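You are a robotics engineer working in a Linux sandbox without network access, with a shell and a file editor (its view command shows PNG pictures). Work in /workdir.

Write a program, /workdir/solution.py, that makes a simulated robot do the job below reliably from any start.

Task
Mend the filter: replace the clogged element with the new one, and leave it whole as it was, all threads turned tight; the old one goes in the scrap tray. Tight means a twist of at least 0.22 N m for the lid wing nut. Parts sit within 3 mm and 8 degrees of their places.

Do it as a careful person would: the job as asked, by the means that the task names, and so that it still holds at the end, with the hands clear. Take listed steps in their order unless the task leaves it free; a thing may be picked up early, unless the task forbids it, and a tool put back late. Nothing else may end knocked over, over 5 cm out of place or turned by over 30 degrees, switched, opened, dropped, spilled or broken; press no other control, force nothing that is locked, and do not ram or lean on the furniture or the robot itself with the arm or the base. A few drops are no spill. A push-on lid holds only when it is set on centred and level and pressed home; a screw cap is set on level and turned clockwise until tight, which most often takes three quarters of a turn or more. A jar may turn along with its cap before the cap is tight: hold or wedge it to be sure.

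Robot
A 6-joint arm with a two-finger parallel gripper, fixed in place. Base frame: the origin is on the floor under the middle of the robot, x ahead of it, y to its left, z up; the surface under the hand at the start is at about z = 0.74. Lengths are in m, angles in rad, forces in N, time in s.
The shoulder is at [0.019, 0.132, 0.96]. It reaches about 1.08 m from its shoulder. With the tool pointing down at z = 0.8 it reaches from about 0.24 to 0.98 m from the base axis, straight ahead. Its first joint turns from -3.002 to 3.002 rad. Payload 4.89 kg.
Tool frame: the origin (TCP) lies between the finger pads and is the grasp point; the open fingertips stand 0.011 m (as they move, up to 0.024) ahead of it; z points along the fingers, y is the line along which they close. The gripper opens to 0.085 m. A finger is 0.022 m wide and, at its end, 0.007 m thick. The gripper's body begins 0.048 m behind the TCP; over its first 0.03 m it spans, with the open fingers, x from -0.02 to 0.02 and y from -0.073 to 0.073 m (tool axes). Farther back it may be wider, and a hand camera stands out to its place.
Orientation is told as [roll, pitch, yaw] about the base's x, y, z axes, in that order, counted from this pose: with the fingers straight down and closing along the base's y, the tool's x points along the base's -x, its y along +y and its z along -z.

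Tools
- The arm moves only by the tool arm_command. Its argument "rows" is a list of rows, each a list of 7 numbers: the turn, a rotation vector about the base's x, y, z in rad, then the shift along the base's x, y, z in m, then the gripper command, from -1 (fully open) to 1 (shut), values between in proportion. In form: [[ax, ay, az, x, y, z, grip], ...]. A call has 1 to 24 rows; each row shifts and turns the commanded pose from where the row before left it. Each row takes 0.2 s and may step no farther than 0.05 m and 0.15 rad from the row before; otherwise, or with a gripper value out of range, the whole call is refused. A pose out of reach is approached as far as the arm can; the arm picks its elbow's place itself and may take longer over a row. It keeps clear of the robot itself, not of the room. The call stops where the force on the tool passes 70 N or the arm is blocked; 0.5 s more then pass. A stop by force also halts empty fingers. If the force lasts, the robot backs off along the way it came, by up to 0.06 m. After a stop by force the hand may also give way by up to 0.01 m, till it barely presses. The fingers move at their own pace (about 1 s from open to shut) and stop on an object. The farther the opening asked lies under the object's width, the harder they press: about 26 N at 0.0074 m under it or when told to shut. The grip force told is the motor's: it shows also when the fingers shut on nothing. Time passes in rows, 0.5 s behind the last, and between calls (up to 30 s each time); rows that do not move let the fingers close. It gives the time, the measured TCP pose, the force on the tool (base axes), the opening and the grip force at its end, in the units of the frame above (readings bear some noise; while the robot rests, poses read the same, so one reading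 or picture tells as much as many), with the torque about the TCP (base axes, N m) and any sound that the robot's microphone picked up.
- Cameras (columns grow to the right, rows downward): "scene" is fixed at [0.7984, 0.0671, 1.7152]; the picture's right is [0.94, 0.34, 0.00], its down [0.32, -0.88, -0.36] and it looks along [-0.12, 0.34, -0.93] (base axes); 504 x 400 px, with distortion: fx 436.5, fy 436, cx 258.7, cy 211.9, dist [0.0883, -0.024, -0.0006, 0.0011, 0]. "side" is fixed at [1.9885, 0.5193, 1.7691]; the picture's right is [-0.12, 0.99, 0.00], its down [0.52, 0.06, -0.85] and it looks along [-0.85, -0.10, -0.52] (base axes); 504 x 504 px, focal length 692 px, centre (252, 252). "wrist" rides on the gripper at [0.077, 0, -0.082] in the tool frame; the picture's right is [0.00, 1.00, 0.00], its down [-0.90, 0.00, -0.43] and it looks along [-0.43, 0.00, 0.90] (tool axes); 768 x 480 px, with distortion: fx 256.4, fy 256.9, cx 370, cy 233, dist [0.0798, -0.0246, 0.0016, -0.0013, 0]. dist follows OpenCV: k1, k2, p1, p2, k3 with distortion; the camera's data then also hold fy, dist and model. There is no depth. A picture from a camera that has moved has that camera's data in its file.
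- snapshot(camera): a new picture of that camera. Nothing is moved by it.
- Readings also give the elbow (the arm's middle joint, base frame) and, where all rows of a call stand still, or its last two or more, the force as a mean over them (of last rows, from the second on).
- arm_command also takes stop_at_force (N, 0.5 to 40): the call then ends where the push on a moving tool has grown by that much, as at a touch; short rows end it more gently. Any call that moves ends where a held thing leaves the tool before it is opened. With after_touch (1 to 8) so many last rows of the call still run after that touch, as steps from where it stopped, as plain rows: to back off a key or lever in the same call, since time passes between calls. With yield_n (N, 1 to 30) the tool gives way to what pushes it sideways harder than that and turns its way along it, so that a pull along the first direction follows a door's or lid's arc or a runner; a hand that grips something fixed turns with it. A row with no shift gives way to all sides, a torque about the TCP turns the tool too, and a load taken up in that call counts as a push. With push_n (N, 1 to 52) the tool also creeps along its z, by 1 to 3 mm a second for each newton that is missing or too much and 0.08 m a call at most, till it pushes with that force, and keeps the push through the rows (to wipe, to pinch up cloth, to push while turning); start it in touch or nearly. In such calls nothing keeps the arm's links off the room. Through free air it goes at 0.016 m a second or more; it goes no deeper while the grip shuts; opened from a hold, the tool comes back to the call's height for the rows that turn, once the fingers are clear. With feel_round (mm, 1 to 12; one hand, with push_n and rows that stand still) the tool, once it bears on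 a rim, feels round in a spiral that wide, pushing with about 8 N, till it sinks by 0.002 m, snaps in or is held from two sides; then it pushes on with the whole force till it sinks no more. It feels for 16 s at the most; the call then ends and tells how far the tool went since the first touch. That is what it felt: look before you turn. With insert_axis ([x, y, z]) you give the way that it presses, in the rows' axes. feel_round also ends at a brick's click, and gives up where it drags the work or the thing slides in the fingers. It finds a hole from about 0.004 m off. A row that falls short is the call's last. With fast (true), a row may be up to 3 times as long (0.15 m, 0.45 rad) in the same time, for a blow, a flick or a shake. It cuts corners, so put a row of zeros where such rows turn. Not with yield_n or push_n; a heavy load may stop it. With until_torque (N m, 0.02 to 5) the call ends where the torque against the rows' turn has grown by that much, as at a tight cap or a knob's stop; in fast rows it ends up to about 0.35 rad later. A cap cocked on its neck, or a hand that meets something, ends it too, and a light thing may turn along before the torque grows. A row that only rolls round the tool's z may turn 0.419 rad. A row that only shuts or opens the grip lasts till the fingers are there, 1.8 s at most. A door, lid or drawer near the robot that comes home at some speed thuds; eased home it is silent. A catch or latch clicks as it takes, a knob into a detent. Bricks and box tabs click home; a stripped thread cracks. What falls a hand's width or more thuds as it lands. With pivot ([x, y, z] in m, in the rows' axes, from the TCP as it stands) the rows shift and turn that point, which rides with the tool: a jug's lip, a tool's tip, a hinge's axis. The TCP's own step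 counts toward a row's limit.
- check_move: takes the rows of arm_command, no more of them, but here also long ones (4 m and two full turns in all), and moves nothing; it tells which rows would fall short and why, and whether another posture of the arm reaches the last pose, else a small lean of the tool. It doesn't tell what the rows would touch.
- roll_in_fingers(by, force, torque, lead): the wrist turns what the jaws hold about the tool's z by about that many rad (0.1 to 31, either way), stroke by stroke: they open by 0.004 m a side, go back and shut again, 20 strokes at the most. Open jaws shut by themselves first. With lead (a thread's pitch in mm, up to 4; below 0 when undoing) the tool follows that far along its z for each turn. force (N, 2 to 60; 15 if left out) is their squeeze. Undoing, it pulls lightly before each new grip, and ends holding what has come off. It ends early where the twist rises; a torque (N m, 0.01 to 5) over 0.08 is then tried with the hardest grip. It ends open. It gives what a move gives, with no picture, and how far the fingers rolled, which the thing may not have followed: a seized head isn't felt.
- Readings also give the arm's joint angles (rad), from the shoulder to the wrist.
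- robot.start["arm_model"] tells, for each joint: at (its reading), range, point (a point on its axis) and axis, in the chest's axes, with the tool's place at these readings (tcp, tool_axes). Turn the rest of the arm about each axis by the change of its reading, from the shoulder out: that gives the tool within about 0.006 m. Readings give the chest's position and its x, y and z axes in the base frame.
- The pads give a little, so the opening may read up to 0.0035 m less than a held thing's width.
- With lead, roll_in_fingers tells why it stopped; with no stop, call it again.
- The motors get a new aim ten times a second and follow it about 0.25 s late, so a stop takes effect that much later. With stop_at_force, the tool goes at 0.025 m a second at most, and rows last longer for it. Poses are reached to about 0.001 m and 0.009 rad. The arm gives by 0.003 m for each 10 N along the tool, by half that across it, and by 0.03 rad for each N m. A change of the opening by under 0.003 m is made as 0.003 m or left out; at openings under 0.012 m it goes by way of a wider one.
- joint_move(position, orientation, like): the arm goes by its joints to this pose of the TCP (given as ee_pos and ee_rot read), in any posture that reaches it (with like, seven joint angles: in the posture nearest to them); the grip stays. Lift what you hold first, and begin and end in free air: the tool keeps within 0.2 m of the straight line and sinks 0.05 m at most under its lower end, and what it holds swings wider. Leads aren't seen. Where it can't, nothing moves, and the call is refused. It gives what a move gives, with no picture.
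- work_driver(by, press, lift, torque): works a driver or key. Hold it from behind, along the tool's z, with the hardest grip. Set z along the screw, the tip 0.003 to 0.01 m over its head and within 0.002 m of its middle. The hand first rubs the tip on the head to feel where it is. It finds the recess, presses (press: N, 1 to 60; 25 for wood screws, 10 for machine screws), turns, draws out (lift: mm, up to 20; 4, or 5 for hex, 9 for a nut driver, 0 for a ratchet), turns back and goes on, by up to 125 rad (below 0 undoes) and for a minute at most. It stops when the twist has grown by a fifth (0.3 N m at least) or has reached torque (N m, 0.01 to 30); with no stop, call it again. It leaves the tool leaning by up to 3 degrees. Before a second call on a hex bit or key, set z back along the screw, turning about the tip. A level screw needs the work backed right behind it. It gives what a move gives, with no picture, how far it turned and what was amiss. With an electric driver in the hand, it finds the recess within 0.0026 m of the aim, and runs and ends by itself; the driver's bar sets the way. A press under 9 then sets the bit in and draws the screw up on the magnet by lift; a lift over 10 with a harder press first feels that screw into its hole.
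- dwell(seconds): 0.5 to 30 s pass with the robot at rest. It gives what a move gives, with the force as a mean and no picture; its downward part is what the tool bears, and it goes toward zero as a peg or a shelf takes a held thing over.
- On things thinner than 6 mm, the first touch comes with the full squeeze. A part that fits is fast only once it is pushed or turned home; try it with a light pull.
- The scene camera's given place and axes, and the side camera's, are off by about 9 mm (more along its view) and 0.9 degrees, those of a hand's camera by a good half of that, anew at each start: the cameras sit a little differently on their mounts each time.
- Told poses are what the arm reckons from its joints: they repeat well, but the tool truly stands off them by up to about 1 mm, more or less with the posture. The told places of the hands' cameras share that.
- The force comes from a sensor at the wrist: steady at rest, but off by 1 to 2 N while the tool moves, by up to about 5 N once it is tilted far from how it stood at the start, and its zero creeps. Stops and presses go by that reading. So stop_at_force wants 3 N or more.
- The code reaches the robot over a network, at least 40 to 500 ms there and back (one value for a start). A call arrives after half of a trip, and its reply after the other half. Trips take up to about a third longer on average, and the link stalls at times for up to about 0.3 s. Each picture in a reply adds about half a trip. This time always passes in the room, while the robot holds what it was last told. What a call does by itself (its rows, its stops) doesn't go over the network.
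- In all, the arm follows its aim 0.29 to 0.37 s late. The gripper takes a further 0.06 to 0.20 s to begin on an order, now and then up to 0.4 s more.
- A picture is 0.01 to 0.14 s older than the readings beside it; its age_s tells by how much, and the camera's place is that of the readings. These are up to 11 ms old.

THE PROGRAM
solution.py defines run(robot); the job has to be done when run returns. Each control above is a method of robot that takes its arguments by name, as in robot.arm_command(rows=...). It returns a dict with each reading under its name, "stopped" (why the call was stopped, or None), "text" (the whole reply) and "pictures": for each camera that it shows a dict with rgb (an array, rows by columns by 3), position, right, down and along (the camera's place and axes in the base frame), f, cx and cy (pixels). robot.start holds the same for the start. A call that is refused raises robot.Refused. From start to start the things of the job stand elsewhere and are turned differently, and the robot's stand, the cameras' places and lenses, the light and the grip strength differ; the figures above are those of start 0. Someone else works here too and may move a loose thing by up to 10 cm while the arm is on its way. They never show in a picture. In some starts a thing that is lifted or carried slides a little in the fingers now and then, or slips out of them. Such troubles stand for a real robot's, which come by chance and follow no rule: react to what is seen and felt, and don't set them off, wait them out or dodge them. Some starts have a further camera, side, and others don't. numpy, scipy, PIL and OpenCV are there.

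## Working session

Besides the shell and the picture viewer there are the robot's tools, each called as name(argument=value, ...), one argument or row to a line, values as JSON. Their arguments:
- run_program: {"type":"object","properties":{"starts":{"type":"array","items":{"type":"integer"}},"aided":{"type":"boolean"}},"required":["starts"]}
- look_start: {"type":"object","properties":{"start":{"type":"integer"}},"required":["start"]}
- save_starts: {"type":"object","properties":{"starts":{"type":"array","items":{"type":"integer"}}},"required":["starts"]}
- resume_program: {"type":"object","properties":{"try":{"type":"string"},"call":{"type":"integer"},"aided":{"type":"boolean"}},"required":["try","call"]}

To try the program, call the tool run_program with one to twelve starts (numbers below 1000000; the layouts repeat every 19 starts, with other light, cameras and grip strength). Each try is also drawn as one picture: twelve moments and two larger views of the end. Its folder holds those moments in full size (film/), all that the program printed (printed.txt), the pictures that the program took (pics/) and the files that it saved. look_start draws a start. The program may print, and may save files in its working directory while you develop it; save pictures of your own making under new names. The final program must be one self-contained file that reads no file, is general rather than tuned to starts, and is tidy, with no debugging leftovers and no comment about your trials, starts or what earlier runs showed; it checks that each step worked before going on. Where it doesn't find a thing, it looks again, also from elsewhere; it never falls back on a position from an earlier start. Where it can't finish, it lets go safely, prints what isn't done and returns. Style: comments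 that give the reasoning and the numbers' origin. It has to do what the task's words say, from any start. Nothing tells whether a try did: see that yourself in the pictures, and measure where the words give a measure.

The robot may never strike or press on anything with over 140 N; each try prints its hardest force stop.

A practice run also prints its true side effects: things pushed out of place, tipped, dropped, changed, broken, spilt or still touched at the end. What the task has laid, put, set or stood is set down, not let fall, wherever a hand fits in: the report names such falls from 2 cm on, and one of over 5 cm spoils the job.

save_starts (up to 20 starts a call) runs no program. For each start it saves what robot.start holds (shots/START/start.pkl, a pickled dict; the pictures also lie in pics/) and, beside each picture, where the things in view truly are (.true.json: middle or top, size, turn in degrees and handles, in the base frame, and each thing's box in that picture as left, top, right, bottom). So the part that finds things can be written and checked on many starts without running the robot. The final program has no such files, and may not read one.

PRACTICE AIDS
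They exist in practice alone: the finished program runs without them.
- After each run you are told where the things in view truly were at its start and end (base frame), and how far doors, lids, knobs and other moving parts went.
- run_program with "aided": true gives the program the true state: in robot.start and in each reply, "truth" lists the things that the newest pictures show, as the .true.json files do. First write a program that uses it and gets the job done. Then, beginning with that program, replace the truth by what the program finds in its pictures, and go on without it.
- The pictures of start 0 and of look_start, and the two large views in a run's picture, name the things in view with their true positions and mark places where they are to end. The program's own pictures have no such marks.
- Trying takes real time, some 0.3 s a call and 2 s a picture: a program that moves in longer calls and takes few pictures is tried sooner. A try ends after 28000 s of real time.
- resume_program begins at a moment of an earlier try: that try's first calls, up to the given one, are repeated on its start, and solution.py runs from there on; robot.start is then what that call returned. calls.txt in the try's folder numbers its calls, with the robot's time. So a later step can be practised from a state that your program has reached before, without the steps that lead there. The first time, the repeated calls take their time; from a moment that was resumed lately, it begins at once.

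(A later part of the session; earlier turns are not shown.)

```bash
cd /workdir && cat src/i_handler.py
```

```text
# ----------------------------------------------------------------------------- handling parts

class Grip(NamedTuple):
    tool: np.ndarray    # the tool's pose in the part's frame
    width: float
    opening: float      # of the fingers on the way in and out
    working: bool       # whether the part can be fitted with it
    raising: bool       # whether it can be stood up with it


def grips(part):
    """The ways to take a part as it stands or lies, each with its cost.

    The hand may pitch about the line on which it closes, since that leaves the pads flat on the part.
    15 and 30 degrees reach far or hemmed-in parts. 62 degrees suit a lying one: the hand leans 28
    degrees to take it, which its camera just allows, and 62 degrees the other way to stand it up.
    Where there is no room for that lean, 90 degrees take a lying part from straight above.
    """
    kind = part.kind
    floor = part.T[2, 3] if upright(part.T) else part.middle[2] - kind.side
    pitches = np.radians((0, 15, -15, 30, -30, 62, 90, -90))
    for hold, pitch, play in itertools.product(kind.holds, pitches, (20 * MM, 9 * MM)):
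        tip, working = tip_reach(hold.width), hold is kind.holds[0] and pitch == 0
        corners = np.array([(11 * MM * i, 0, tip) for i in BOTH])
        for spin in np.arange(0, 2 * PI, kind.period or PI / 12) + hold.spin:
            G = pose(hold.height * Z, spin * Z) @ pose(turn=pitch * Y) @ DOWN @ pose((hold.depth - tip) * Z)
            G = shifted(G, Z * max(0, 1.5 * MM - carry(G, corners)[:, 2].min()))
            T = shifted(part.T @ G, Z * max(0, floor + 1.5 * MM - carry(part.T @ G, corners)[:, 2].min()))
            if abs(T[2, 1]) < 0.1 and -T[2, 2] > np.cos(0.6):
                cost = (0 if working else 1.5 + 1.5 * pitch ** 2) + (0.6 if play < 10 * MM else 0)
                opening = min(hold.width + play, 0.085)
                yield cost, Grip(inverse(part.T) @ T, hold.width, opening, working, abs(pitch) < PI / 2)


def backed(T, by):
    """The tool's pose drawn back along its own axis."""
    return T @ pose(-by * Z)


def apart(A, B):
    """How far two poses differ; a turn counts as the way it moves a point 30 mm out."""
    return length(A[:3, 3] - B[:3, 3]) + 30 * MM * length(turn_between(A, B))


class Handler:
    """Finds parts, takes them and puts them down, keeping the hand and the arm clear of the rest."""
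    ROOM = 12 * MM      # kept on the way from place to place
    HOVER = 55 * MM     # from this far off, a held part goes in under guard

    def __init__(self, robot):
        self.arm, self.scene = Arm(robot), Scene()
        self.bench = None
        self.held = self.grip = self.vouched = None

    # ------------------------------------------------------------------------- planning

    def load_spheres(self):
        return spheres_of(placed(self.held.local, self.held.kind.shape), 8 * MM, 0) if self.held else np.zeros((0, 4))

    def route(self, goal):
        """The lowest clear way to a tool pose, as three legs: up, across and down. None if there is none."""
        arm, solids = self.arm, self.scene.solids()
        (target,), (reached,) = arm.linkage.solve([goal])
        roll = (target - arm.joints) @ (1, 0, 0, 0, 0, -1)
        spheres = np.vstack([hand_spheres(max(arm.width, arm.opening)), self.load_spheres()])

        def room(poses, first, last):
            joints, fine = arm.linkage.solve(poses, np.linspace(first, last, len(poses)), spare=0.03)
            swept = np.vstack([moved_spheres(poses, spheres), arm.linkage.spheres(joints)])
            return min(gaps(solids, swept).min(), (swept[:, 2] - swept[:, 3]).min() - self.scene.z) if fine.all() else -1

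        if not reached or room([goal], target, target) < 1 * MM:
            return None
        # Where the way begins or ends close to something, it must at least come no closer.
        needs = [min(self.ROOM, room([T], q, q) - 1 * MM) for T, q in ((arm.T, arm.joints), (goal, target))]
        A, B = arm.T, goal
        for z in np.arange(max(A[2, 3], B[2, 3]), self.scene.z + 0.55, 0.02):
            # Far out the arm can't rise much; the way across then slopes.
            higher = [shifted(T, Z * (z - T[2, 3])) for T in (A, B)]
            _, fine = arm.linkage.solve(higher, np.array([arm.joints, target]), spare=0.1)
            A, B = np.where(fine[:, None, None], higher, (A, B))
            if (room(line(A, B, 15 * MM, roll), arm.joints, target) >= self.ROOM
                    and room(line(arm.T, A, 15 * MM), arm.joints, arm.joints) >= needs[0]
                    and room(line(B, goal, 15 * MM), target, target) >= needs[1]):
                return line(arm.T, A, BRISK), line(A, B, BRISK, roll), line(B, goal, BRISK)

    def travel(self, goals):
        """Goes to the first of the goals to which there is a way."""
        legs = next(filter(None, map(self.route, goals)), None)
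        if not legs:
            raise Setback('there is no clear way for the arm')
        for leg in legs:
            # One call for each leg, since the arm cuts the corners within a call.
            if apart(leg[0], leg[-1]) > 1 * MM or len(leg) > 2:
                self.arm.follow(leg)

    def choose(self, options, spheres, solids, wrist=None):
        """Of (cost, result, tool poses) options, the total cost and result of the best that the arm can do.

        spheres gives the hand's spheres for a result. wrist is the wanted angle of the last joint.
        """
        linkage, best = self.arm.linkage, (np.inf, None)
        if not options:
            return best
        poses = np.array([option[2] for option in options])
        joints, reached = (x.reshape(poses.shape[:2] + x.shape[1:]) for x in linkage.solve(poses.reshape(-1, 4, 4)))
        turn = abs(joints[:, 0, 5] - (self.arm.joints[5] / 2 if wrist is None else wrist))
        stretch = np.maximum(0.9 - joints[:, 0, 2], 0)
        costs = np.array([option[0] for option in options]) + turn * (0.02 if wrist is None else 0.3) + 2 * stretch
        for i in np.argsort(costs):
            if reached[i].all() and costs[i] < best[0]:
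                swept = np.vstack([moved_spheres(poses[i], spheres(options[i][1])), linkage.spheres(joints[i])])
                cost = costs[i] + crowding(solids, swept)
                if cost < best[0] and (swept[:, 2] - swept[:, 3]).min() > self.scene.z - 1 * MM:
                    best = cost, options[i][1]
        return best

    def choose_grip(self, part, wrist=None):
        options = [(cost, grip, [backed(part.T @ grip.tool, by) for by in (0, 20 * MM, 50 * MM)])
                   for cost, grip in grips(part)]
        return self.choose(options, lambda grip: hand_spheres(grip.opening), self.scene.solids(), wrist)

    def choose_spin(self, T, spins, solids, load, wrist=None):
        """The best way round for the held part to stand at T, with room to let go, as a cost and a pose."""
        spheres, options = np.vstack([hand_spheres(self.grip.opening), load]), []
        for spin in spins:
            spun = turned(T, spin * Z, self.held.kind.middle(T))
            tool = spun @ inverse(self.held.local)
            options.append((0, spun, [tool, shifted(tool, self.HOVER * Z), backed(tool, 0.06)]))
        return self.choose(options, lambda _: spheres, solids, wrist)

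    def choose_spot(self, barred):
        """Where on the bench to put the held part: close by, well inland, and with room round it.

        It is stood up if the grip allows that, or else laid where the next grip will allow it.
        """
        part, bench = self.held, self.bench
        solids, load, probe = self.scene.solids() + barred, self.load_spheres(), Part(part.kind)
        rests = [np.eye(4)]
        if abs(part.T[2, 2]) < 0.3:
            rests.append(shifted(part.T, part.kind.side * Z - part.middle))
        spots = bench.grid[::8, ::8].reshape(-1, 3)
        size = (part.kind.radius + part.kind.holds[0].width / 2) / 2
        room = np.minimum(bench.at(bench.room, spots) + 0.01, distance(solids, spots + 0.02 * Z)) - size
        inland = bench.at(bench.inland, spots) - part.kind.radius
        costs = (2 * length((spots - part.middle)[:, :2])
                 + 25 * np.maximum(0.04 - room, 0) + 20 * np.maximum(0.06 - inland, 0))
        order = [i for i in np.argsort(costs) if min(room[i], inland[i]) > 5 * MM]
        for rest in rests:
            choices, barren = [], []
            for i in order:
                if len(choices) > 20 or any(cost < costs[i] for cost, _ in choices):
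                    break
                if any(length(spots[i] - other) < 0.035 for other in barren):
                    continue
                cost, T = self.choose_spin(shifted(rest, spots[i]), np.arange(0, 2 * PI, PI / 8), solids, load)
                if T is not None and not self.grip.working:
                    probe.put(T)
                    _, grip = self.choose_grip(probe)
                    if not (grip and (grip.working or not upright(T) and grip.raising)):
                        T = None
                if T is None:
                    barren.append(spots[i])
                else:
                    choices.append((cost + costs[i], T))
            if choices:
                return min(choices, key=lambda choice: choice[0])[1]
        raise Unfinished(f'there is no room for the {part.kind.name} on the bench')

    # ------------------------------------------------------------------------- looking

    def look(self):
        """A picture. If it shows that the held part has slid in the fingers, that is noted."""
        view, part = self.arm.look(), self.held
        if part:
            # The pads leave it free to slide along the tool's x and z and to turn about y and z.
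            T, slack = part.T, (3 * MM, 0.5 * MM, 3 * MM, 0.01, 0.08, 0.1)
            for reach in (10, 6):
                T, support = fit_edges(part.kind.shape, T, [view], [], slack, self.arm.T[:3, :3], reach)
            # One picture only tells motion across the line of sight; there, fits scatter by up to 2 mm.
            before, after = (carry(U, skin(part.kind.shape, 0.02)) for U in (part.T, T))
            if length(np.cross(after - before, unit(before - view.eye))).mean() > 2.5 * MM and support > 0.4:
                part.put(T, self.arm)
                self.grip = self.grip._replace(tool=inverse(part.local), working=False)
            view.hand += placed(part.T, part.kind.shape)
        return view

    def look_from(self, point, height, turn, pitch=0.0):
        """A picture from over a point, or from as near as the arm can come. turn counts from the arm's heading."""
        def vantage(up, back):
            at = np.r_[point[:2] - back * unit(point[:2]), self.scene.z + height + up + hanging]
            yaw = self.arm.linkage.solve([tool_pose(at, heading(at))])[0][0, 0] + turn
            return pose(at, yaw * Z) @ pose(turn=pitch * Y) @ DOWN

        hanging = self.held.local[2, 3] if self.held else 0
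        offsets = sorted(itertools.product((0, 0.04, 0.08, 0.14, 0.22), (0, 0.05, 0.1, 0.18, 0.3, 0.45)), key=sum)
        self.travel(itertools.starmap(vantage, offsets))
        return self.look()

    def confirm(self, part, views):
        """Whether a part is where it was thought to be. If not, its pose is new and the hand may have moved."""
        before = part.T
        if part.on and not self.confirm(part.on, views):
            return False
        if self.scene.track(part, views):
            return apart(before, part.T) < 5 * MM
        if part is not self.vouched:
            self.find(part)
            return False
        return True

    def places(self, part, centre):
        """Where near centre a part may have come to rest, as (centre, radius, height)."""
        return [(centre, 0.17, self.scene.z)]

    def seats(self, part):
        """Seats into which a part may have fallen, as (pose, what that is on)."""
        return []

    def sightings(self, part, centre):
        """Looks round a place from three sides. Gives (pose, what it is on) for the part, the surest first."""
        scene, found = self.scene, []
        views = [self.look_from(centre, 0.21, turn) for turn in (-2, 0, 2)]
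        loose = [(T, None) for T in scene.candidates(part, views, self.places(part, centre))[:3]]
        for T, on in self.seats(part) + loose:
            scene.add(part, T, on)
            found.append((*scene.measure(part, views, ALL_SPINS if on and part.kind.side else None), on))
            scene.drop(part)
        return [(T, on) for T, sureness, on in sorted(found, key=lambda f: -f[1]) if sureness]

    def find(self, part):
        """Looks for a part round the place where it was last known, and then in wider rings.

        If it turns out not to have moved, it is vouched for: one poor view of it doesn't count again.
        """
        scene, before, last = self.scene, part.T, part.middle
        rings = [last + r * np.array([np.cos(a), np.sin(a), 0])
                 for r, n in ((0.17, 6), (0.36, 10)) for a in np.arange(n) * 2 * PI / n]
        scene.drop(part)
        for centre in [last] + [c for c in rings if self.bench.at(self.bench.inland, c) > 0]:
            for T, on in self.sightings(part, centre)[:3]:
                scene.add(part, T, on)
                height = part.middle[2] - scene.z + part.kind.height / 2 + 0.07
                if scene.track(part, [self.look_from(part.middle, height, turn) for turn in (1, -1)]):
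                    self.vouched = part if length((before - part.T)[:3, 3]) < 4 * MM else None
                    return
                scene.drop(part)
        raise Unfinished(f'the {part.kind.name} is nowhere to be seen')

    # ------------------------------------------------------------------------- taking and putting

    def clear_of(self, part):
        """How far back from its grip the hand has its fingertips 10 mm clear of the part."""
        outline = carry(inverse(self.grip.tool), skin(part.kind.shape, 0.02))
        return tip_reach(self.grip.opening) - outline[:, 2].min() + 10 * MM

    def reach(self, part, wrist=None):
        """Brings the open fingers round a part.

        Someone may move it at any moment, so it is looked at from above, from close by and once more
        when the fingers are round it, and the approach begins afresh if it has moved.
        """
        arm = self.arm
        for _ in range(8):
            _, grip = self.choose_grip(part, wrist)
            if grip is None:
                raise Unfinished(f'the hand cannot get at the {part.kind.name} where it is')
            self.grip, arm.opening = grip, grip.opening
            clear = self.clear_of(part)
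            self.travel(backed(part.T @ grip.tool, clear + more) for more in (0.05, 0.03, 0.08, 0.01))
            views, hover = [self.look()], arm.T
            if not self.confirm(part, views):
                continue
            if not arm.ease(backed(part.T @ grip.tool, clear), 5):
                views.append(self.look())
                if not (self.confirm(part, views[1:]) and self.confirm(part, views)):
                    continue
                if not arm.ease(part.T @ grip.tool, 4, creep=8 * MM):
                    if part.on or part is self.vouched or self.scene.colour(part, part.T, self.look()) > 0.2:
                        return
            arm.go(hover, GUARDED)
            self.find(part.on or part)
        raise Setback(f'the fingers did not get round the {part.kind.name}')

    def squeeze(self, part):
        self.arm.grip(0)
        self.vouched = None
        # The pads give, so the opening reads up to 3.5 mm less than the part's width.
        if not -4 * MM < self.arm.width - self.grip.width < 2.5 * MM:
            raise Setback(f'the fingers did not close on the {part.kind.name}')

    def take(self, part):
        """Notes that the gripped part now goes with the hand. The pads have centred it between them."""
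        self.scene.drop(part)
        part.put(part.T, self.arm)
        part.local[1, 3] -= (part.local @ self.grip.tool)[1, 3]
        self.held, self.arm.held_width = part, self.arm.width

    def pick(self, part):
        self.reach(part)
        self.squeeze(part)
        seated = part.on
        self.take(part)
        self.arm.go(backed(self.arm.T, part.kind.draw + 0.02 if seated else 0.04), GUARDED)

    def fetch(self, part):
        """Takes a part with its working grip. If it lies or is hard to get at, it is first stood elsewhere."""
        for _ in range(4):
            self.pick(part)
            if self.grip.working:
                return
            self.park()
        raise Setback(f'the {part.kind.name} could not be taken squarely')

    def let_go(self, T, on=None):
        """Leaves the held part at the height and tilt of the pose T, draws back, and sees that it stays."""
        part, arm = self.held, self.arm
        self.scene.add(part, part.kind.levelled(part.T, T), on)
        self.held = self.vouched = None
        arm.grip(self.grip.opening)
        arm.go(backed(arm.T, self.clear_of(part) + 0.04), GUARDED)
        self.confirm(part, [self.look()])

    def over(self, T, height):
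        """The tool's pose that has the held part this high over the pose T."""
        return shifted(T, height * Z) @ inverse(self.held.local)

    def set_down(self, T):
        """Stands the held part at T. It is let go only if it is felt to bear on something at that height."""
        self.travel([self.over(T, self.HOVER)])
        self.look()
        touched = self.arm.ease(self.over(T, -6 * MM), 4, creep=16 * MM)
        if touched and self.held.T[2, 3] < T[2, 3] + 8 * MM:
            self.let_go(T)
        else:
            self.arm.go(self.over(T, self.HOVER), GUARDED)
        return self.held is None

    def reserved(self):
        """Solids that stand for room that will be needed later."""
        return []

    def park(self):
        barred = self.reserved()
        for _ in range(4):
            spot = self.choose_spot(barred)
            if self.set_down(spot):
                return
            barred += placed(spot, [cylinder(30, (0, 25))])
        raise Unfinished(f'the {self.held.kind.name} found no footing on the bench')

    def insert(self, guide, seat, wrist=None):
        """Lowers the held part into a seat, given in the guide's frame, until it is felt to be home."""
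        arm, part = self.arm, self.held
        spins = np.arange(0, 2 * PI, PI if part.kind.side == 0 else PI / 12)
        _, T = self.choose_spin(guide.T @ seat, spins, self.scene.solids(), np.zeros((0, 4)), wrist)
        if T is None:
            raise Unfinished(f'the hand has no room to fit the {part.kind.name}')
        seat, draw = inverse(guide.T) @ T, part.kind.draw
        for _ in range(4):
            self.travel(self.over(guide.T @ seat, draw + more) for more in (0.035, 0.05))
            views = [self.look()]
            if self.confirm(guide, views):
                arm.ease(self.over(guide.T @ seat, draw + 0.012), 4)
                views.append(self.look())
                if self.confirm(guide, views[1:]) and self.confirm(guide, views):
                    break
        else:
            raise Setback(f'the {guide.kind.name} does not keep still')
        if not self.grip.working:
            raise Setback(f'the {part.kind.name} slid in the fingers')
        T = guide.T @ seat
        arm.go(self.over(T, draw + 3 * MM), 2 * CREEP)
        arm.ease(self.over(T, -4 * MM), 4, creep=1)
        near = min(draw / 2, 3.5 * MM)      # a slide too small to be seen may account for 3.5 mm
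        if part.T[2, 3] > T[2, 3] + near:
            # It bears on a rim: feel round for the opening, then go on down from there.
            arm.send([STILL] * 3, push_n=6, feel_round=3)
            if part.T[2, 3] > T[2, 3] + near:
                arm.ease(shifted(arm.T, Z * (T[2, 3] - 4 * MM - part.T[2, 3])), 4, creep=1)
        if abs(part.T[2, 3] - T[2, 3]) > near:
            raise Setback(f'the {part.kind.name} did not go home')
        return T
```

```bash
cd /workdir && cat src/j_job.py; ls runs | tail -20
```

```text
# ----------------------------------------------------------------------------- the job

class Job(Handler):
    """The steps of the leaflet: nuts, lid, spring and element off, the new element in, and back again."""
    # Views as (height over the bench, turn, pitch). The high ones clear anything on the bench. The
    # turns and pitches differ widely, because only that tells the camera's place on the hand.
    HIGH_VIEWS = (0.36, 0, 0), (0.34, -1.2, 0.4), (0.36, -2.4, 0), (0.34, -1.2, -0.3), (0.34, 0.4, 0.4), \
        (0.36, 1.5, 0), (0.34, 2.4, 0.3)
    LOW_VIEWS = (0.21, 2.4, 0), (0.21, 1.1, 0.3), (0.21, -0.5, 0)
    THREAD = 4.5 * MM       # from where a nut's thread takes down to the lid
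    HALF_TURN = 0.5 * MM    # the thread's pitch is 1 mm
    PASSING = 50 * MM       # the opening at which the pads pass round the wings
    WING_PLAY = 0.38        # how far the pads turn on a nut's hub before they bear on its wings
    # Twists in N m. 0.22 is asked for; at about 0.6 the filter, which stands loose, swings round the stud.
    FIRM, TIGHT, SWINGING = 0.3, 0.45, 0.5

    def __init__(self, robot):
        super().__init__(robot)
        self.housing, self.lid, self.spring, self.old, self.new, self.tray = (
            Part(KINDS[name]) for name in ('housing', 'lid', 'spring', 'old', 'new', 'tray'))
        self.nuts = [Part(KINDS['nut']) for _ in STUDS]

    # ------------------------------------------------------------------------- the first look round

    def survey(self):
        arm, scene = self.arm, self.scene
        views = [arm.view(picture) for name, picture in arm.robot.start['pictures'].items() if name != 'side']
        found = search(KINDS['closed'], views, [], arm.T[:3, 3], 0.6, scene.z)
        centres = [T[:3, 3] for T, _, _ in found[:2]] + [arm.T[:3, 3]]
        centres += [0.65 * np.array([np.cos(a), np.sin(a), 0]) for a in (0, 0.7, -0.7)]
        for centre in centres:
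            views = [self.look_from(centre, *view) for view in self.HIGH_VIEWS]
            cloud = self.calibrate(views)
            found = search(KINDS['closed'], views, [], centre, 0.5, scene.z)
            if found and found[0][1] + found[0][2] > 0.95:
                break
        else:
            raise Unfinished('the filter is nowhere to be seen')
        T = found[0][0]
        if length((T[:3, 3] - centre)[:2]) > 0.1:
            views += [self.look_from(T[:3, 3], *view) for view in self.HIGH_VIEWS]
            cloud = self.calibrate(views)
        scene.leaflet = find_leaflet(cloud, T[:3, 3], scene.z)
        scene.add(self.housing, T)
        for part, seat in ((self.old, ELEMENT_SEAT), (self.spring, ELEMENT_SEAT @ SPRING_SEAT), (self.lid, LID_SEAT),
                           *zip(self.nuts, STUDS)):
            scene.add(part, T @ seat, self.housing)
        views += [self.look_from(T[:3, 3], *view) for view in self.LOW_VIEWS]
        self.calibrate(views)
        T, _ = fit_edges(KINDS['closed'].shape, T, views, [], (5 * MM, 5 * MM, 5 * MM, 0.001, 0.001, 0.1))
        # The fit's height scatters by 0.5 mm, so a smaller difference from the told one means nothing.
        scene.z += (T[2, 3] - scene.z) * (abs(T[2, 3] - scene.z) > 1.5 * MM)
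        self.housing.put(pose((*T[:2, 3], scene.z), heading(T[:3, 0]) * Z))
        self.bench = Bench(views, T[:3, 3], scene.z)
        for nut in self.nuts:
            if not scene.track(nut, views[-3:], ALL_SPINS):
                raise Unfinished('a wing nut is not on its stud')
        for part in (self.tray, self.new):
            guesses = scene.candidates(part, views, [(T[:3, 3], 0.45, scene.z)])
            scene.add(part, guesses[0] if guesses else self.housing.T)
            if not guesses:
                self.find(part)

    def calibrate(self, views):
        self.arm.mount, cloud = calibrate(views)
        for view in views:
            view.mount = self.arm.mount
        return cloud

    def places(self, part, centre):
        """Besides the bench: the tray's floor, the housing's plate, and the top of the lid or element."""
        housing, tray, z = self.housing.T[:3, 3], self.tray.T[:3, 3], self.scene.z
        more = [(tray, 0.09, z + 4 * MM), (housing, 0.08, z + 8 * MM)] if part.kind.side else []
        if part.kind.height < 0.03:
            more += [(housing, 0.04, z + (138 if self.lid.on is self.housing else 120) * MM)]
        return super().places(part, centre) + [place for place in more if length((place[0] - centre)[:2]) < 0.2]

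    def seats(self, part):
        taken = [other.local[:3, 3] for other in self.scene.parts if other.on is self.housing]
        if part in self.nuts:
            seats = [shifted(stud, up * self.THREAD * Z) for stud in STUDS for up in (0, 0.5, 1)]
        else:
            seats = {self.lid: [LID_SEAT], self.spring: [ELEMENT_SEAT @ SPRING_SEAT],
                     self.old: [ELEMENT_SEAT], self.new: [ELEMENT_SEAT]}.get(part, [])
        return [(self.housing.T @ seat, self.housing) for seat in seats
                if all(length(seat[:3, 3] - other) > 8 * MM for other in taken)]

    def reserved(self):
        return placed(self.tray.T @ TRAY_FLOOR, self.old.kind.shape) if self.old.on else []

    # ------------------------------------------------------------------------- the wing nuts

    def turn_back(self, by, before, z):
        """Lets go of a nut and turns the open hand back for the next stroke, which is at the height z.

        A hand that was beside the stud's axis has been pulled across it by the half turn since the
        pose before. The axis lies halfway, and the next stroke is made there.
        """
        arm = self.arm
        pulled = (arm.T - before)[:3, 3] * (1, 1, 0)
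        arm.grip(self.PASSING)
        arm.roll(by)
        shift = pulled / 2 + Z * (z - arm.T[2, 3])
        if length(shift) > 0.4 * MM:
            arm.shift(shift)

    def lift_off(self, nut, unloaded):
        """Takes the gripped nut off its stud if the thread has let go of it, and tells whether it has."""
        arm, standing, gripping = self.arm, nut.T, self.arm.T
        arm.shift(3 * MM * Z)
        # Drawn up by 3 mm, a nut that is still on its thread pulls back with about 5 N.
        if arm.lift_force < unloaded - 2.5:
            arm.shift(-3 * MM * Z)
            return False
        # Its wings trail the hand by anything up to WING_PLAY.
        nut.put(turned(arm.T @ inverse(self.grip.tool), -self.WING_PLAY / 2 * Z))
        self.take(nut)
        if not arm.ease(backed(arm.T, 0.012), 6, creep=1):
            arm.go(backed(arm.T, 0.02), GUARDED)
            return True
        # It binds, and would wedge fast if it were pushed back down.
        arm.ease(gripping, 3, creep=1)
        self.scene.add(nut, standing, self.housing)
        self.held = None
        raise Setback('a wing nut binds on its stud')

    def unscrew(self, nut):
        """Undoes a nut by half turns, after each of which its wings stand as they did, and takes it off."""
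        arm = self.arm
        self.reach(nut, wrist=1.6)      # undoing turns the last joint down, so begin high in its range
        for stroke in range(20):
            unloaded, risen = arm.lift_force, (nut.local - STUDS[0])[2, 3]
            self.squeeze(nut)
            if risen > 0.7 * self.THREAD and self.lift_off(nut, unloaded):
                return
            before, turn = arm.T, PI + 0.8 * self.WING_PLAY * (stroke == 0)
            if arm.roll(turn, 0.3, until_torque=self.SWINGING):
                raise Setback('a wing nut is jammed')
            nut.local[2, 3] += min(self.HALF_TURN, self.THREAD - risen)
            self.turn_back(-turn, before, (nut.T @ self.grip.tool)[2, 3])
        raise Unfinished('a wing nut does not come off')

    def screw_on(self, nut, stud):
        """Sets a nut on its stud and runs it down by half turns until it meets the lid."""
        arm = self.arm
        self.fetch(nut)
        T = self.insert(self.housing, shifted(stud, self.THREAD * Z), wrist=-2.5)
        # From here on the stud holds the nut, and the hand turns about the stud's axis.
        axis = nut.T[:2, 3]
        self.scene.add(nut, T, self.housing)
        self.held = None
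        arm.grip(self.grip.opening)
        arm.go(tool_pose((*axis, (T @ self.grip.tool)[2, 3]), lean_and_yaw(arm.T)[1]))
        for stroke in range(14):
            self.squeeze(nut)
            if stroke < 2:
                arm.shift(-1 * MM * Z)      # some 2 N, so that the thread takes
            before = arm.T
            if arm.roll(-PI, 0.2, until_torque=0.15) or arm.twist > 0.15:
                break
            nut.local[2, 3] = max(nut.local[2, 3] - self.HALF_TURN, stud[2, 3])
            self.turn_back(PI, before, (nut.T @ self.grip.tool)[2, 3])
        else:
            raise Setback('a wing nut did not take its thread')
        if stroke < 5:
            raise Setback('a wing nut stuck on its way down')
        self.tighten(nut, self.housing.T @ stud)

    def tighten(self, nut, seat):
        """Turns the gripped nut on in small steps until it is tight, and lets go of it."""
        arm, twists = self.arm, [0]
        # Each step adds 0.06 N m. If five bring a firm twist no further, the filter is turning along.
        while twists[-1] < self.TIGHT and sum(twist > self.FIRM for twist in twists) < 6:
            if len(twists) > 40:
                raise Setback('a wing nut does not get tight')
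            if arm.joints[5] > arm.linkage.range[5, 1] - 0.2:
                self.turn_back(PI, arm.T, arm.T[2, 3])
                self.squeeze(nut)
            arm.roll(-0.08)
            twists.append(arm.twist)
        T = turned(arm.T @ inverse(self.grip.tool), self.WING_PLAY * Z)
        self.scene.add(nut, turned(seat, Z * turn_between(seat, T)[2]), self.housing)
        arm.grip(self.grip.opening)
        arm.go(backed(arm.T, 0.07), GUARDED)
        self.confirm(nut, [self.look()])

    # ------------------------------------------------------------------------- the steps

    def take_off(self, part):
        if part in self.nuts and part.on:
            self.unscrew(part)
        else:
            self.pick(part)
        self.park()

    def scrap(self):
        self.fetch(self.old)
        for _ in range(4):
            _, T = self.choose_spin(self.tray.T @ TRAY_FLOOR, np.arange(0, 2 * PI, PI / 12), self.scene.solids(),
                                    np.zeros((0, 4)))
            if T is None:
                raise Unfinished('the hand has no room over the scrap tray')
            self.travel([self.over(T, self.HOVER)])
            if self.confirm(self.tray, [self.look()]) and self.set_down(T):
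                break
        if self.held or abs(carry(inverse(self.tray.T), self.old.middle)[:2]).max() > 0.05:
            raise Setback('the clogged element is not in the scrap tray')

    def fit(self, part, guide, seat):
        self.fetch(part)
        self.let_go(self.insert(guide, seat), self.housing)
        if part.on is not self.housing:
            raise Setback(f'the {part.kind.name} did not stay in its seat')

    def fit_lid(self):
        """The lid hides the spring, and one that slipped may have knocked it off: so look first."""
        if self.lid.on:
            self.take_off(self.lid)
        if self.spring.on:
            self.confirm(self.spring, [self.look_from(self.housing.middle, 0.2, 0)])
        if not self.spring.on:
            self.fit(self.spring, self.new, SPRING_SEAT)
        self.fit(self.lid, self.housing, LID_SEAT)

    def fit_nut(self, nut, stud):
        if nut.on:
            self.take_off(nut)
        self.screw_on(nut, stud)

    def steps(self):
        first, second = self.nuts
        return [('finding the parts', self.survey),
                ('taking off the first wing nut', lambda: self.take_off(first)),
                ('taking off the second wing nut', lambda: self.take_off(second)),
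                ('taking off the lid', lambda: self.take_off(self.lid)),
                ('taking off the spring', lambda: self.take_off(self.spring)),
                ('putting the clogged element in the scrap tray', self.scrap),
                ('fitting the new element', lambda: self.fit(self.new, self.housing, ELEMENT_SEAT)),
                ('fitting the spring', lambda: self.fit(self.spring, self.new, SPRING_SEAT)),
                ('fitting the lid', self.fit_lid),
                ('tightening the first wing nut', lambda: self.fit_nut(first, STUDS[0])),
                ('tightening the second wing nut', lambda: self.fit_nut(second, STUDS[1]))]

    def withdraw(self):
        """Draws the hand back until it, and what it holds, is clear of everything."""
        arm = self.arm
        if self.held and not arm.held_width:
            self.held.put(self.held.T)
            self.held = None
        if self.grip and not self.held:
            arm.grip(self.grip.opening)
        spheres = np.vstack([hand_spheres(arm.width), self.load_spheres()])
        for by in np.arange(0.03, 0.17, 0.01):
            if gaps(self.scene.solids(), moved_spheres([backed(arm.T, by)], spheres)).min() > self.ROOM:
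                break
        arm.go(backed(arm.T, by), GUARDED)

    def recover(self):
        """After a setback: a part still held is stood on the bench, one that was lost is found again."""
        self.withdraw()
        if self.held:
            self.park()
        for part in (self.housing, self.tray, self.lid, self.old, self.new, self.spring, *self.nuts):
            if self.bench and part not in self.scene.parts:
                self.find(part)

    def attempt(self, step):
        setback = None
        for _ in range(6):
            try:
                if setback:
                    self.recover()
                return step()
            except Setback as reason:
                setback = reason
        raise Unfinished(setback)

    def leave(self):
        """Ends with nothing in the hand, and the hand well above the work."""
        try:
            self.withdraw()
            if self.held:
                self.park()
            self.arm.opening = 0.085
            self.look_from(self.arm.T[:3, 3], 0.3, 0)
        except (Setback, Unfinished) as reason:
            print(f'The hand could not be cleared: {reason}.')


def run(robot):
    job = Job(robot)
    steps = job.steps()
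    try:
        while steps:
            job.attempt(steps[0][1])
            steps.pop(0)
        print('The filter is mended.')
    except (Unfinished, robot.Refused) as reason:
        print(f'Stopped, because {reason}. Not done: {"; ".join(name for name, _ in steps)}.')
    job.leave()
013_start7
013_start8
013_start9
014_start1
014_start6
015_start6
016_start6
017_start6
018_start0
018_start10
018_start11
018_start12
018_start13
018_start2
018_start3
018_start4
018_start5
018_start7
018_start8
018_start9
```

```bash
cd /workdir && head -60 runs/018_start9/log.txt | cut -c1-220; ls runs/018_start9 runs/018_start9/pics | head -40; cat dev/mod.py dev/data.py dev/t30.py
```

```text
  0    0  > survey
  1    3     . 6 d [143.7 -27.1   0. ] r 0.40  -> [ 486.5  324.8 1130.3] w 85.2 F [-0.8 -0.4  0.6] Mz 0.00 q6 0.00
  2    4     . 2 d [  0.    0.  -30.2] r 0.00  -> [ 487.1  325.  1100.2] w 85.2 F [-0.3  0.1  0.7] Mz 0.01 q6 0.00
  4    7     . 13 d [0.  0.2 0. ] r -1.17  -> [ 487.2  324.8 1100.1] w 85.2 F [-0.4  0.8 -0.3] Mz 0.07 q6 1.00
  5    9     . 2 d [  0.    0.  -20.2] r 0.00  -> [ 486.5  325.3 1079.3] w 85.2 F [-0.6  0.9 -0.2] Mz 0.08 q6 1.00
  7   10     . 2 d [ 0.   0.  20.7] r 0.00  -> [ 486.3  325.2 1100.4] w 85.2 F [-0.4  0.3 -1.1] Mz 0.02 q6 1.00
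  8   13     . 13 d [ 0.6 -0.1  0. ] r -1.17  -> [ 487.9  325.1 1100.8] w 85.2 F [-0.5  0.5  0.5] Mz -0.01 q6 2.40
 10   17     . 12 d [-0.8  0.1  0. ] r 1.18  -> [ 487.3  325.3 1100. ] w 85.2 F [-0.2 -0.9  0.9] Mz -0.01 q6 1.32
 11   18     . 2 d [  0.    0.  -20.8] r 0.00  -> [ 487.3  324.4 1079.5] w 85.2 F [-0.3 -0.5  1. ] Mz 0.00 q6 1.32
 13   22     . 16 d [-0.2  0.8  0. ] r 1.48  -> [ 487.2  326.1 1079.2] w 85.2 F [-0.2 -1.3  0.4] Mz -0.04 q6 -0.31
 15   23     . 2 d [ 0.   0.  20.8] r 0.00  -> [ 487.2  326.6 1100.4] w 85.2 F [ 0.2 -1.4 -0.1] Mz -0.10 q6 -0.31
 16   26     . 12 d [-0.1 -0.9  0. ] r 1.07  -> [ 486.8  325.  1100.2] w 85.2 F [-0.5  0.2  0.7] Mz 0.00 q6 -1.50
 18   29     . 10 d [0.3 0.2 0. ] r 0.89  -> [ 486.8  325.5 1100.5] w 85.2 F [-0.2 -0.4  0.7] Mz 0.00 q6 -2.32
 19   30     . 2 d [  0.    0.  -20.2] r 0.00  -> [ 486.8  325.5 1080.3] w 85.2 F [-0.1 -0.3  1.2] Mz 0.01 q6 -2.32
 21   35     . 4 d [-4.6  0.7  0. ] r 0.01  -> [ 482.1  326.3 1080.5] w 85.2 F [ 0.1 -0.3  0.5] Mz -0.01 q6 -2.40
 22   37     . 5 d [   0.     0.  -130.3] r 0.00  -> [481.9 326.3 949.9] w 85.2 F [0.  0.  0.9] Mz 0.02 q6 -2.40
 24   40     . 13 d [ 0.3 -0.1  0. ] r -1.28  -> [482.5 326.3 949.7] w 85.2 F [ 0.1 -1.7  0.9] Mz -0.03 q6 -0.96
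 26   44     . 15 d [-0.3 -0.1  0. ] r -1.57  -> [482.7 326.1 950. ] w 85.2 F [-0.5 -0.2  0.4] Mz 0.01 q6 0.50
 27   44   track wing nut 3 pic 10 s 0.54 c 0.00 moved [ 0.  -0.  -0.6] -0.5 err [ 0.4 -1.   0.5] yaw -0.7 tilt 0
 27   44   track wing nut 3 pic 10 s 0.47 c 0.00 moved [ 0.  -0.  -0.4] -0.3 err [ 0.1 -0.7  0.5] yaw -0.5 tilt 0
 27   44   candidates scrap tray [] cpu 0.6
 27   44   > find scrap tray
 28   52      . 12 d [-0.4  0.1  0. ] r -1.50  -> [482.7 326.1 950.1] w 85.2 F [-0.3 -0.4  0.1] Mz 0.00 q6 2.00
 30   56      . 16 d [-0.4  0.1  0. ] r 2.00  -> [482.4 326.1 950.2] w 85.2 F [ 0.  -0.3  0.5] Mz -0.01 q6 0.00
 32   61      . 16 d [-0.1  0.1  0. ] r 2.00  -> [482.4 326.2 949.7] w 85.2 F [ 0.  -0.3  0.3] Mz 0.00 q6 -2.00
 33   61    candidates scrap tray [] cpu 0.2
 34   66      . 24 d [135.9  -0.    0. ] r -3.28  -> [619.5 326.  949.5] w 85.2 F [-0.5 -0.2  0.2] Mz 0.00 q6 1.19
 35   69      . 7 d [34. -0.  0.] r -0.82  -> [653.6 325.8 949.9] w 85.2 F [-0.3 -0.4 -0.2] Mz 0.01 q6 2.00
 37   73      . 16 d [-1.3  0.4  0. ] r 2.00  -> [651.9 326.3 949.8] w 85.2 F [-0.1 -0.3  0.4] Mz -0.01 q6 -0.00
 39   77      . 16 d [ 0.4 -0.1  0. ] r 2.00  -> [651.8 326.2 950. ] w 85.2 F [ 0.2 -0.1  0.4] Mz 0.00 q6 -2.00
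 40   77    candidates scrap tray [] cpu 0.1
 41   83      . 24 d [-75.1 130.8   0. ] r -3.33  -> [577.6 457.8 949.9] w 85.2 F [-0.1 -0.4  0.2] Mz 0.00 q6 1.55
 42   84      . 4 d [-9.4 16.4  0. ] r -0.42  -> [568.7 474.3 949.6] w 85.2 F [ 0.3 -0.6  0.5] Mz -0.02 q6 2.00
 44   88      . 16 d [-1.4 -0.9  0. ] r 2.00  -> [567.3 473.2 949.7] w 85.2 F [ 0.3 -0.1  0.4] Mz 0.01 q6 -0.00
 46   93      . 16 d [-0.   0.2  0. ] r 2.00  -> [567.  473.3 949.6] w 85.2 F [-0.4 -0.7  0.2] Mz 0.00 q6 -2.00
 47   93    candidates scrap tray [] cpu 0.2
 48   98      . 24 d [-145.5    0.1    0. ] r -3.29  -> [420.4 473.5 949.4] w 85.2 F [-0.1 -0.2  0.4] Mz 0.01 q6 1.43
 49  100      . 5 d [-24.2   0.    0. ] r -0.55  -> [395.9 473.  950.1] w 85.2 F [ 0.4 -0.1  0.3] Mz -0.01 q6 2.00
 51  104      . 16 d [1.4 0.4 0. ] r 2.00  -> [397.9 472.5 950. ] w 85.2 F [-0.2 -0.6  0. ] Mz 0.00 q6 -0.01
 53  108      . 16 d [-0.6  0.9  0. ] r 2.00  -> [397.8 474.8 949.9] w 85.2 F [-0.3 -1.   0.3] Mz 0.00 q6 -2.00
 54  108    candidates scrap tray [] cpu 0.2
 55  114      . 24 d [ -68.4 -118.9    0. ] r -3.31  -> [328.4 354.8 949.3] w 85.2 F [-0.1  0.1  0.8] Mz -0.01 q6 1.20
 56  116      . 7 d [-17.1 -29.7   0. ] r -0.83  -> [310.7 324.3 950. ] w 85.2 F [-0.1  0.   0.1] Mz 0.01 q6 1.99
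 58  121      . 16 d [1.6 1.9 0. ] r 2.00  -> [311.6 326.1 949.9] w 85.2 F [-0.3 -0.2  0.7] Mz -0.01 q6 0.00
 60  125      . 16 d [0.7 0.1 0. ] r 2.00  -> [312.  325.9 949.8] w 85.2 F [-0.4 -0.4  0.6] Mz -0.02 q6 -2.00
 61  125    candidates scrap tray [] cpu 0.2
 62  131      . 24 d [  63.9 -110.2    0. ] r -3.34  -> [377.  215.6 950.3] w 85.2 F [-0.2  0.   0.7] Mz 0.00 q6 0.99
 63  133      . 9 d [ 21.3 -36.7   0. ] r -1.11  -> [398.7 178.5 950.2] w 85.2 F [-0.4  0.4  0.4] Mz 0.00 q6 1.99
 65  137      . 16 d [-1.4  0.4  0. ] r 2.00  -> [396.8 178.7 949.8] w 85.2 F [-0.3 -0.2 -0.6] Mz 0.00 q6 -0.01
 67  142      . 16 d [0.5 0.2 0. ] r 2.00  -> [397.  179.  949.9] w 85.2 F [-0.2 -0.1  0.2] Mz 0.00 q6 -2.00
 68  142    candidates scrap tray [(array([468.2, 114. , 740. ]), np.True_, 'err [ 0.2 -1.   0.5] yaw -0.1 tilt 0')] cpu 0.3
 68  142    track scrap tray 3 pic 28 s 0.56 c 0.82 moved [ 0.  -0.  -0.3] -0.0 err [ 0.2 -1.   0.5] yaw -0.1 tilt 0
 69  145      . 10 d [ 71.2 -65.    0. ] r -1.18  -> [468.  114.1 950. ] w 85.2 F [-0.6 -0.2  0.2] Mz 0.00 q6 -0.99
 70  146      . 4 d [   0.     0.  -104.9] r 0.00  -> [468.2 114.3 844.7] w 85.2 F [-0.4 -0.5  0.8] Mz 0.00 q6 -1.00
 72  150      . 16 d [-0.  -0.3  0. ] r -2.00  -> [468.1 114.2 844.9] w 85.2 F [-0.3 -0.1  0.3] Mz 0.02 q6 1.00
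 73  150    track scrap tray 2 pic 30 s 0.47 c 0.81 moved [-0.1  0.3 -0.2] 0.0 err [ 0.  -0.8  0.5] yaw -0.1 tilt 0
 73  150   candidates new element [(array([606.8, 435.4, 740. ]), np.True_, 'err [ 0.8 -0.6  0. ] yaw 0.0 tilt 0')] cpu 1.7
 73  150  STEP DONE 1
 73  150  > take_off wing nut
 73  150   > unscrew wing nut
runs/018_start9:
bench.pkl
calls.txt
film
film.png
log.txt
meta.pkl
pics
printed.txt
solution.py

runs/018_start9/pics:
000_scene.json
000_scene.png
000_side.json
000_side.png
000_wrist.json
000_wrist.png
003_wrist.json
003_wrist.png
007_wrist.json
007_wrist.png
011_wrist.json
011_wrist.png
014_wrist.json
014_wrist.png
017_wrist.json
017_wrist.png
020_wrist.json
020_wrist.png
024_wrist.json
024_wrist.png
028_wrist.json
028_wrist.png
031_wrist.json
031_wrist.png
033_wrist.json
033_wrist.png
036_wrist.json
036_wrist.png
import glob,sys,os
sys.path.insert(0,'/workdir/dev')
for f in sorted(glob.glob('/workdir/src/*.py')): exec(compile(open(f).read(),f,'exec'))
from data import load,RUNS,pick,pickle
np.set_printoptions(precision=2,suppress=True,linewidth=200)
def tool_of(e):
    T=np.eye(4); T[:3,:3]=Rotation.from_euler('xyz',e['ee_rot']).as_matrix()@np.diag([-1.,1,-1]); T[:3,3]=e['ee_pos']; return T
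def views_of(run):
    D=load(run); f=f'/workdir/dev/cal_{run}.pkl'
    D=[e for e in D if e['cam']=='wrist']
    for e in D: e['tool']=tool_of(e); e['v']=View(e['pic'],None,placed(e['tool'],fingers(e['width'])+knuckles(e['width'])))
    if not os.path.exists(f): pickle.dump(calibrate([e['v'] for e in D if e['tag']=='survey']),open(f,'wb'))
    M,cloud=pickle.load(open(f,'rb'))
    for e in D: e['v'].mount=M; e['cloud']=cloud
    return D
def tpose(t):
    z=t['foot_top_z'][0]; y=np.radians(t['yaw']); c=np.array(t['centre'])
    T=pose([c[0],c[1],z],[0,0,y])
    if t['name']=='filter housing': T=T@pose([0,-0.003,0])
    return T
def get(e,name): return [t for t in e['truth'] if t['name']==name]
def overlay(v,solids,box=None,k=3,occl=(),allp=False):
    im=cv2.resize(v.rgb,None,fx=k,fy=k,interpolation=cv2.INTER_CUBIC)
    for s in solids:
        if not(s.sharp or allp): continue
        P,_=edges(s,0.0015,v.eye); d,_=cast(list(solids)+list(occl),v.eye,unit(P-v.eye))
        for u in v.project(P[d>length(P-v.eye)-0.001]): cv2.circle(im,tuple(int(round(x)) for x in (u+0.5)*k-0.5),0 if k<3 else 1,(255,0,255),-1)
    if box is not None: im=im[int(max(box[1],0)*k):int(box[3]*k),int(max(box[0],0)*k):int(box[2]*k)]
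    return im
def sheet(ims,f='/workdir/c.png',W=1700):
    rows=[[]]
    for im in ims:
        if sum(i.shape[1] for i in rows[-1])+im.shape[1]>W and rows[-1]: rows.append([])
        rows[-1].append(im)
    o=np.zeros((sum(max(i.shape[0] for i in r) for r in rows),max(sum(i.shape[1] for i in r) for r in rows),3),np.uint8); y=0
    for r in rows:
        x=0
        for i in r: o[y:y+i.shape[0],x:x+i.shape[1]]=i; x+=i.shape[1]
        y+=max(i.shape[0] for i in r)
    cv2.imwrite(f,o[...,::-1])
def around(v,p,r):
    u=v.project(np.array(p)); return [u[0]-r,u[1]-r,u[0]+r,u[1]+r]
NAMES={'filter housing':'housing','filter lid':'lid','lid wing nut':'nut','filter spring':'spring','scrap tray':'tray','new element':'new','clogged element':'old'}
def world(D,k):
    """truth parts at snapshot k (carrying forward unseen ones)"""
    W={}
    for e in D[:k+1]:
        nuts=get(e,'lid wing nut')
        for t in e['truth']:
            n=NAMES.get(t['name'])
            if n and n!='nut': W[n]=t
        if len(nuts)==2: W['nut0'],W['nut1']=nuts
        elif nuts:
            c=min(('nut0','nut1'),key=lambda q:length(np.subtract(W[q]['centre'],nuts[0]['centre'])) if q in W else 0.05); W[c]=nuts[0]
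    return W
def kind(n): return KINDS[n.rstrip('01')]
def solids_of(W,skip=()): return [s for n,t in W.items() if n not in skip and t['tilt']<20 for s in placed(tpose(t),kind(n).shape)]
import pickle,glob,json,numpy as np
from PIL import Image
from scipy.spatial.transform import Rotation as Rot
R0=np.diag([-1.,1,-1])
def load(run):
    m,t=pickle.load(open(f'/workdir/runs/{run}/meta.pkl','rb'))
    P=sorted((p for p in glob.glob(f'/workdir/runs/{run}/pics/*.png') if '/000_' not in p),key=lambda p:int(p.split('/')[-1].split('_')[0]))
    out=[]
    for p,e in zip(P,m):
        j=json.load(open(p[:-4]+'.json')); j['rgb']=np.array(Image.open(p).convert('RGB'))
        e=dict(e); e['pic']=j; e['id']=int(p.split('/')[-1].split('_')[0]); out.append(e)
    return out
RUNS=['011_start1','012_start2','012_start3','012_start4','012_start5']
RUNS+=['013_start%d'%i for i in (1,4,6,7,8,9,13,14,15,16,17,18)]
def pick(run,tag,k=0):
    m,t=pickle.load(open(f'/workdir/runs/{run}/meta.pkl','rb'))
    P=sorted((p for p in glob.glob(f'/workdir/runs/{run}/pics/*.png') if '/000_' not in p),key=lambda p:int(p.split('/')[-1].split('_')[0]))
    return [p for p,e in zip(P,m) if e['tag']==tag][k]
from mod import *
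import time
class Fake:
    def __init__(s,n): s.start=pickle.load(open(f'/workdir/shots/{n}/start.pkl','rb'))
    def arm_command(s,rows,**k):
        a=s.arm; T=a.T; q=a.joints
        for r in rows:
            assert length(r[:3])<0.15 and length(r[3:6])<0.05,r
            T=shifted(turned(T,r[:3]),r[3:6]); (q,),(ok,)=a.linkage.solve([T],q[None],0.0); assert ok
        j=np.zeros(7); j[a.linkage.real]=q
        return dict(ee_pos=T[:3,3],ee_rot=Rotation.from_matrix((T@DOWN)[:3,:3]).as_euler('xyz'),width=a.opening,stopped=None,**{'joint angles':j})
for run in sys.argv[1:]:
    n=int(run.split('start')[1]); D=views_of(run); W=world(D,10); r=Fake(n); j=Job(r); r.arm=j.arm
    sv=[e['v'] for e in D if e['tag']=='survey']; H=tpose(W['housing']); sc=j.scene
    sc.leaflet=find_leaflet(D[0]['cloud'],H[:3,3],0.74); j.bench=Bench(sv,H[:3,3],0.74)
    sc.add(j.housing,H); sc.add(j.tray,tpose(W['tray'])); sc.add(j.new,tpose(W['new']))
    for p,seat in((j.old,ELEMENT_SEAT),(j.spring,ELEMENT_SEAT@SPRING_SEAT),(j.lid,LID_SEAT),*zip(j.nuts,STUDS)): sc.add(p,H@seat,j.housing)
    print(run,'housing r %.2f new r %.2f'%(length(H[:2,3]),length(j.new.T[:2,3])))
    j.look=lambda:None
    t=time.time()
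    for v in j.HIGH_VIEWS+j.LOW_VIEWS:
        j.look_from(H[:3,3],*v); d=(j.arm.T-H)[:3,3]
        if length(d[:2])>0.001 or abs(d[2]-v[0])>0.001: print('  view',v,d)
    print('  views %.1fs'%(time.time()-t))
    def pickup(p):
        t=time.time(); c,g=j.choose_grip(p); t1=time.time()
        if g is None: print('  no grip',p.kind.name); return
        j.grip=g; j.arm.opening=g.opening
        j.travel([backed(p.T@g.tool,j.clear_of(p)+0.05)]); j.arm.go(p.T@g.tool); t2=time.time()
        print('  %-16s cost %.2f open %.0f lean %.0f'%(p.kind.name,c,g.opening*1000,np.degrees(length(lean_and_yaw(j.arm.T)[0]))),'q',j.arm.joints,'%.1f+%.1fs'%(t1-t,t2-t1),end=' ')
        j.arm.opening=g.width; j.arm.send([STILL]); s=p.on; j.take(p); j.arm.go(backed(j.arm.T,p.kind.draw+0.02 if s else 0.04)); return True
    def down(p,T=None):
        t=time.time(); T=j.choose_spot(j.reserved()) if T is None else T; t1=time.time(); legs=j.route(j.over(T,j.HOVER)); j.travel([j.over(T,j.HOVER)]); j.arm.go(j.over(T,0))
        print('spot',carry(inverse(H),T[:3,3])[:2],'carry z %.3f'%legs[1][0][2,3],'q',j.arm.joints[[1,2,5]],'%.1f+%.1fs'%(t1-t,time.time()-t1))
        sc.add(p,T); j.held=None; j.arm.held_width=0; j.arm.opening=j.grip.opening; j.arm.go(backed(j.arm.T,j.clear_of(p)+0.04))
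    for p in(*j.nuts,j.lid,j.spring): pickup(p); down(p)
    pickup(j.old); down(j.old,j.choose_spin(j.tray.T@TRAY_FLOOR,np.arange(0,7,.26),sc.solids(),np.zeros((0,4)))[1])
    pickup(j.new); down(j.new)
    for p in(j.nuts[0],j.spring,j.new):
        sc.add(p,pose((*p.T[:2,3],0.74))@p.kind.rests()[-5])
        if pickup(p): down(p)
```

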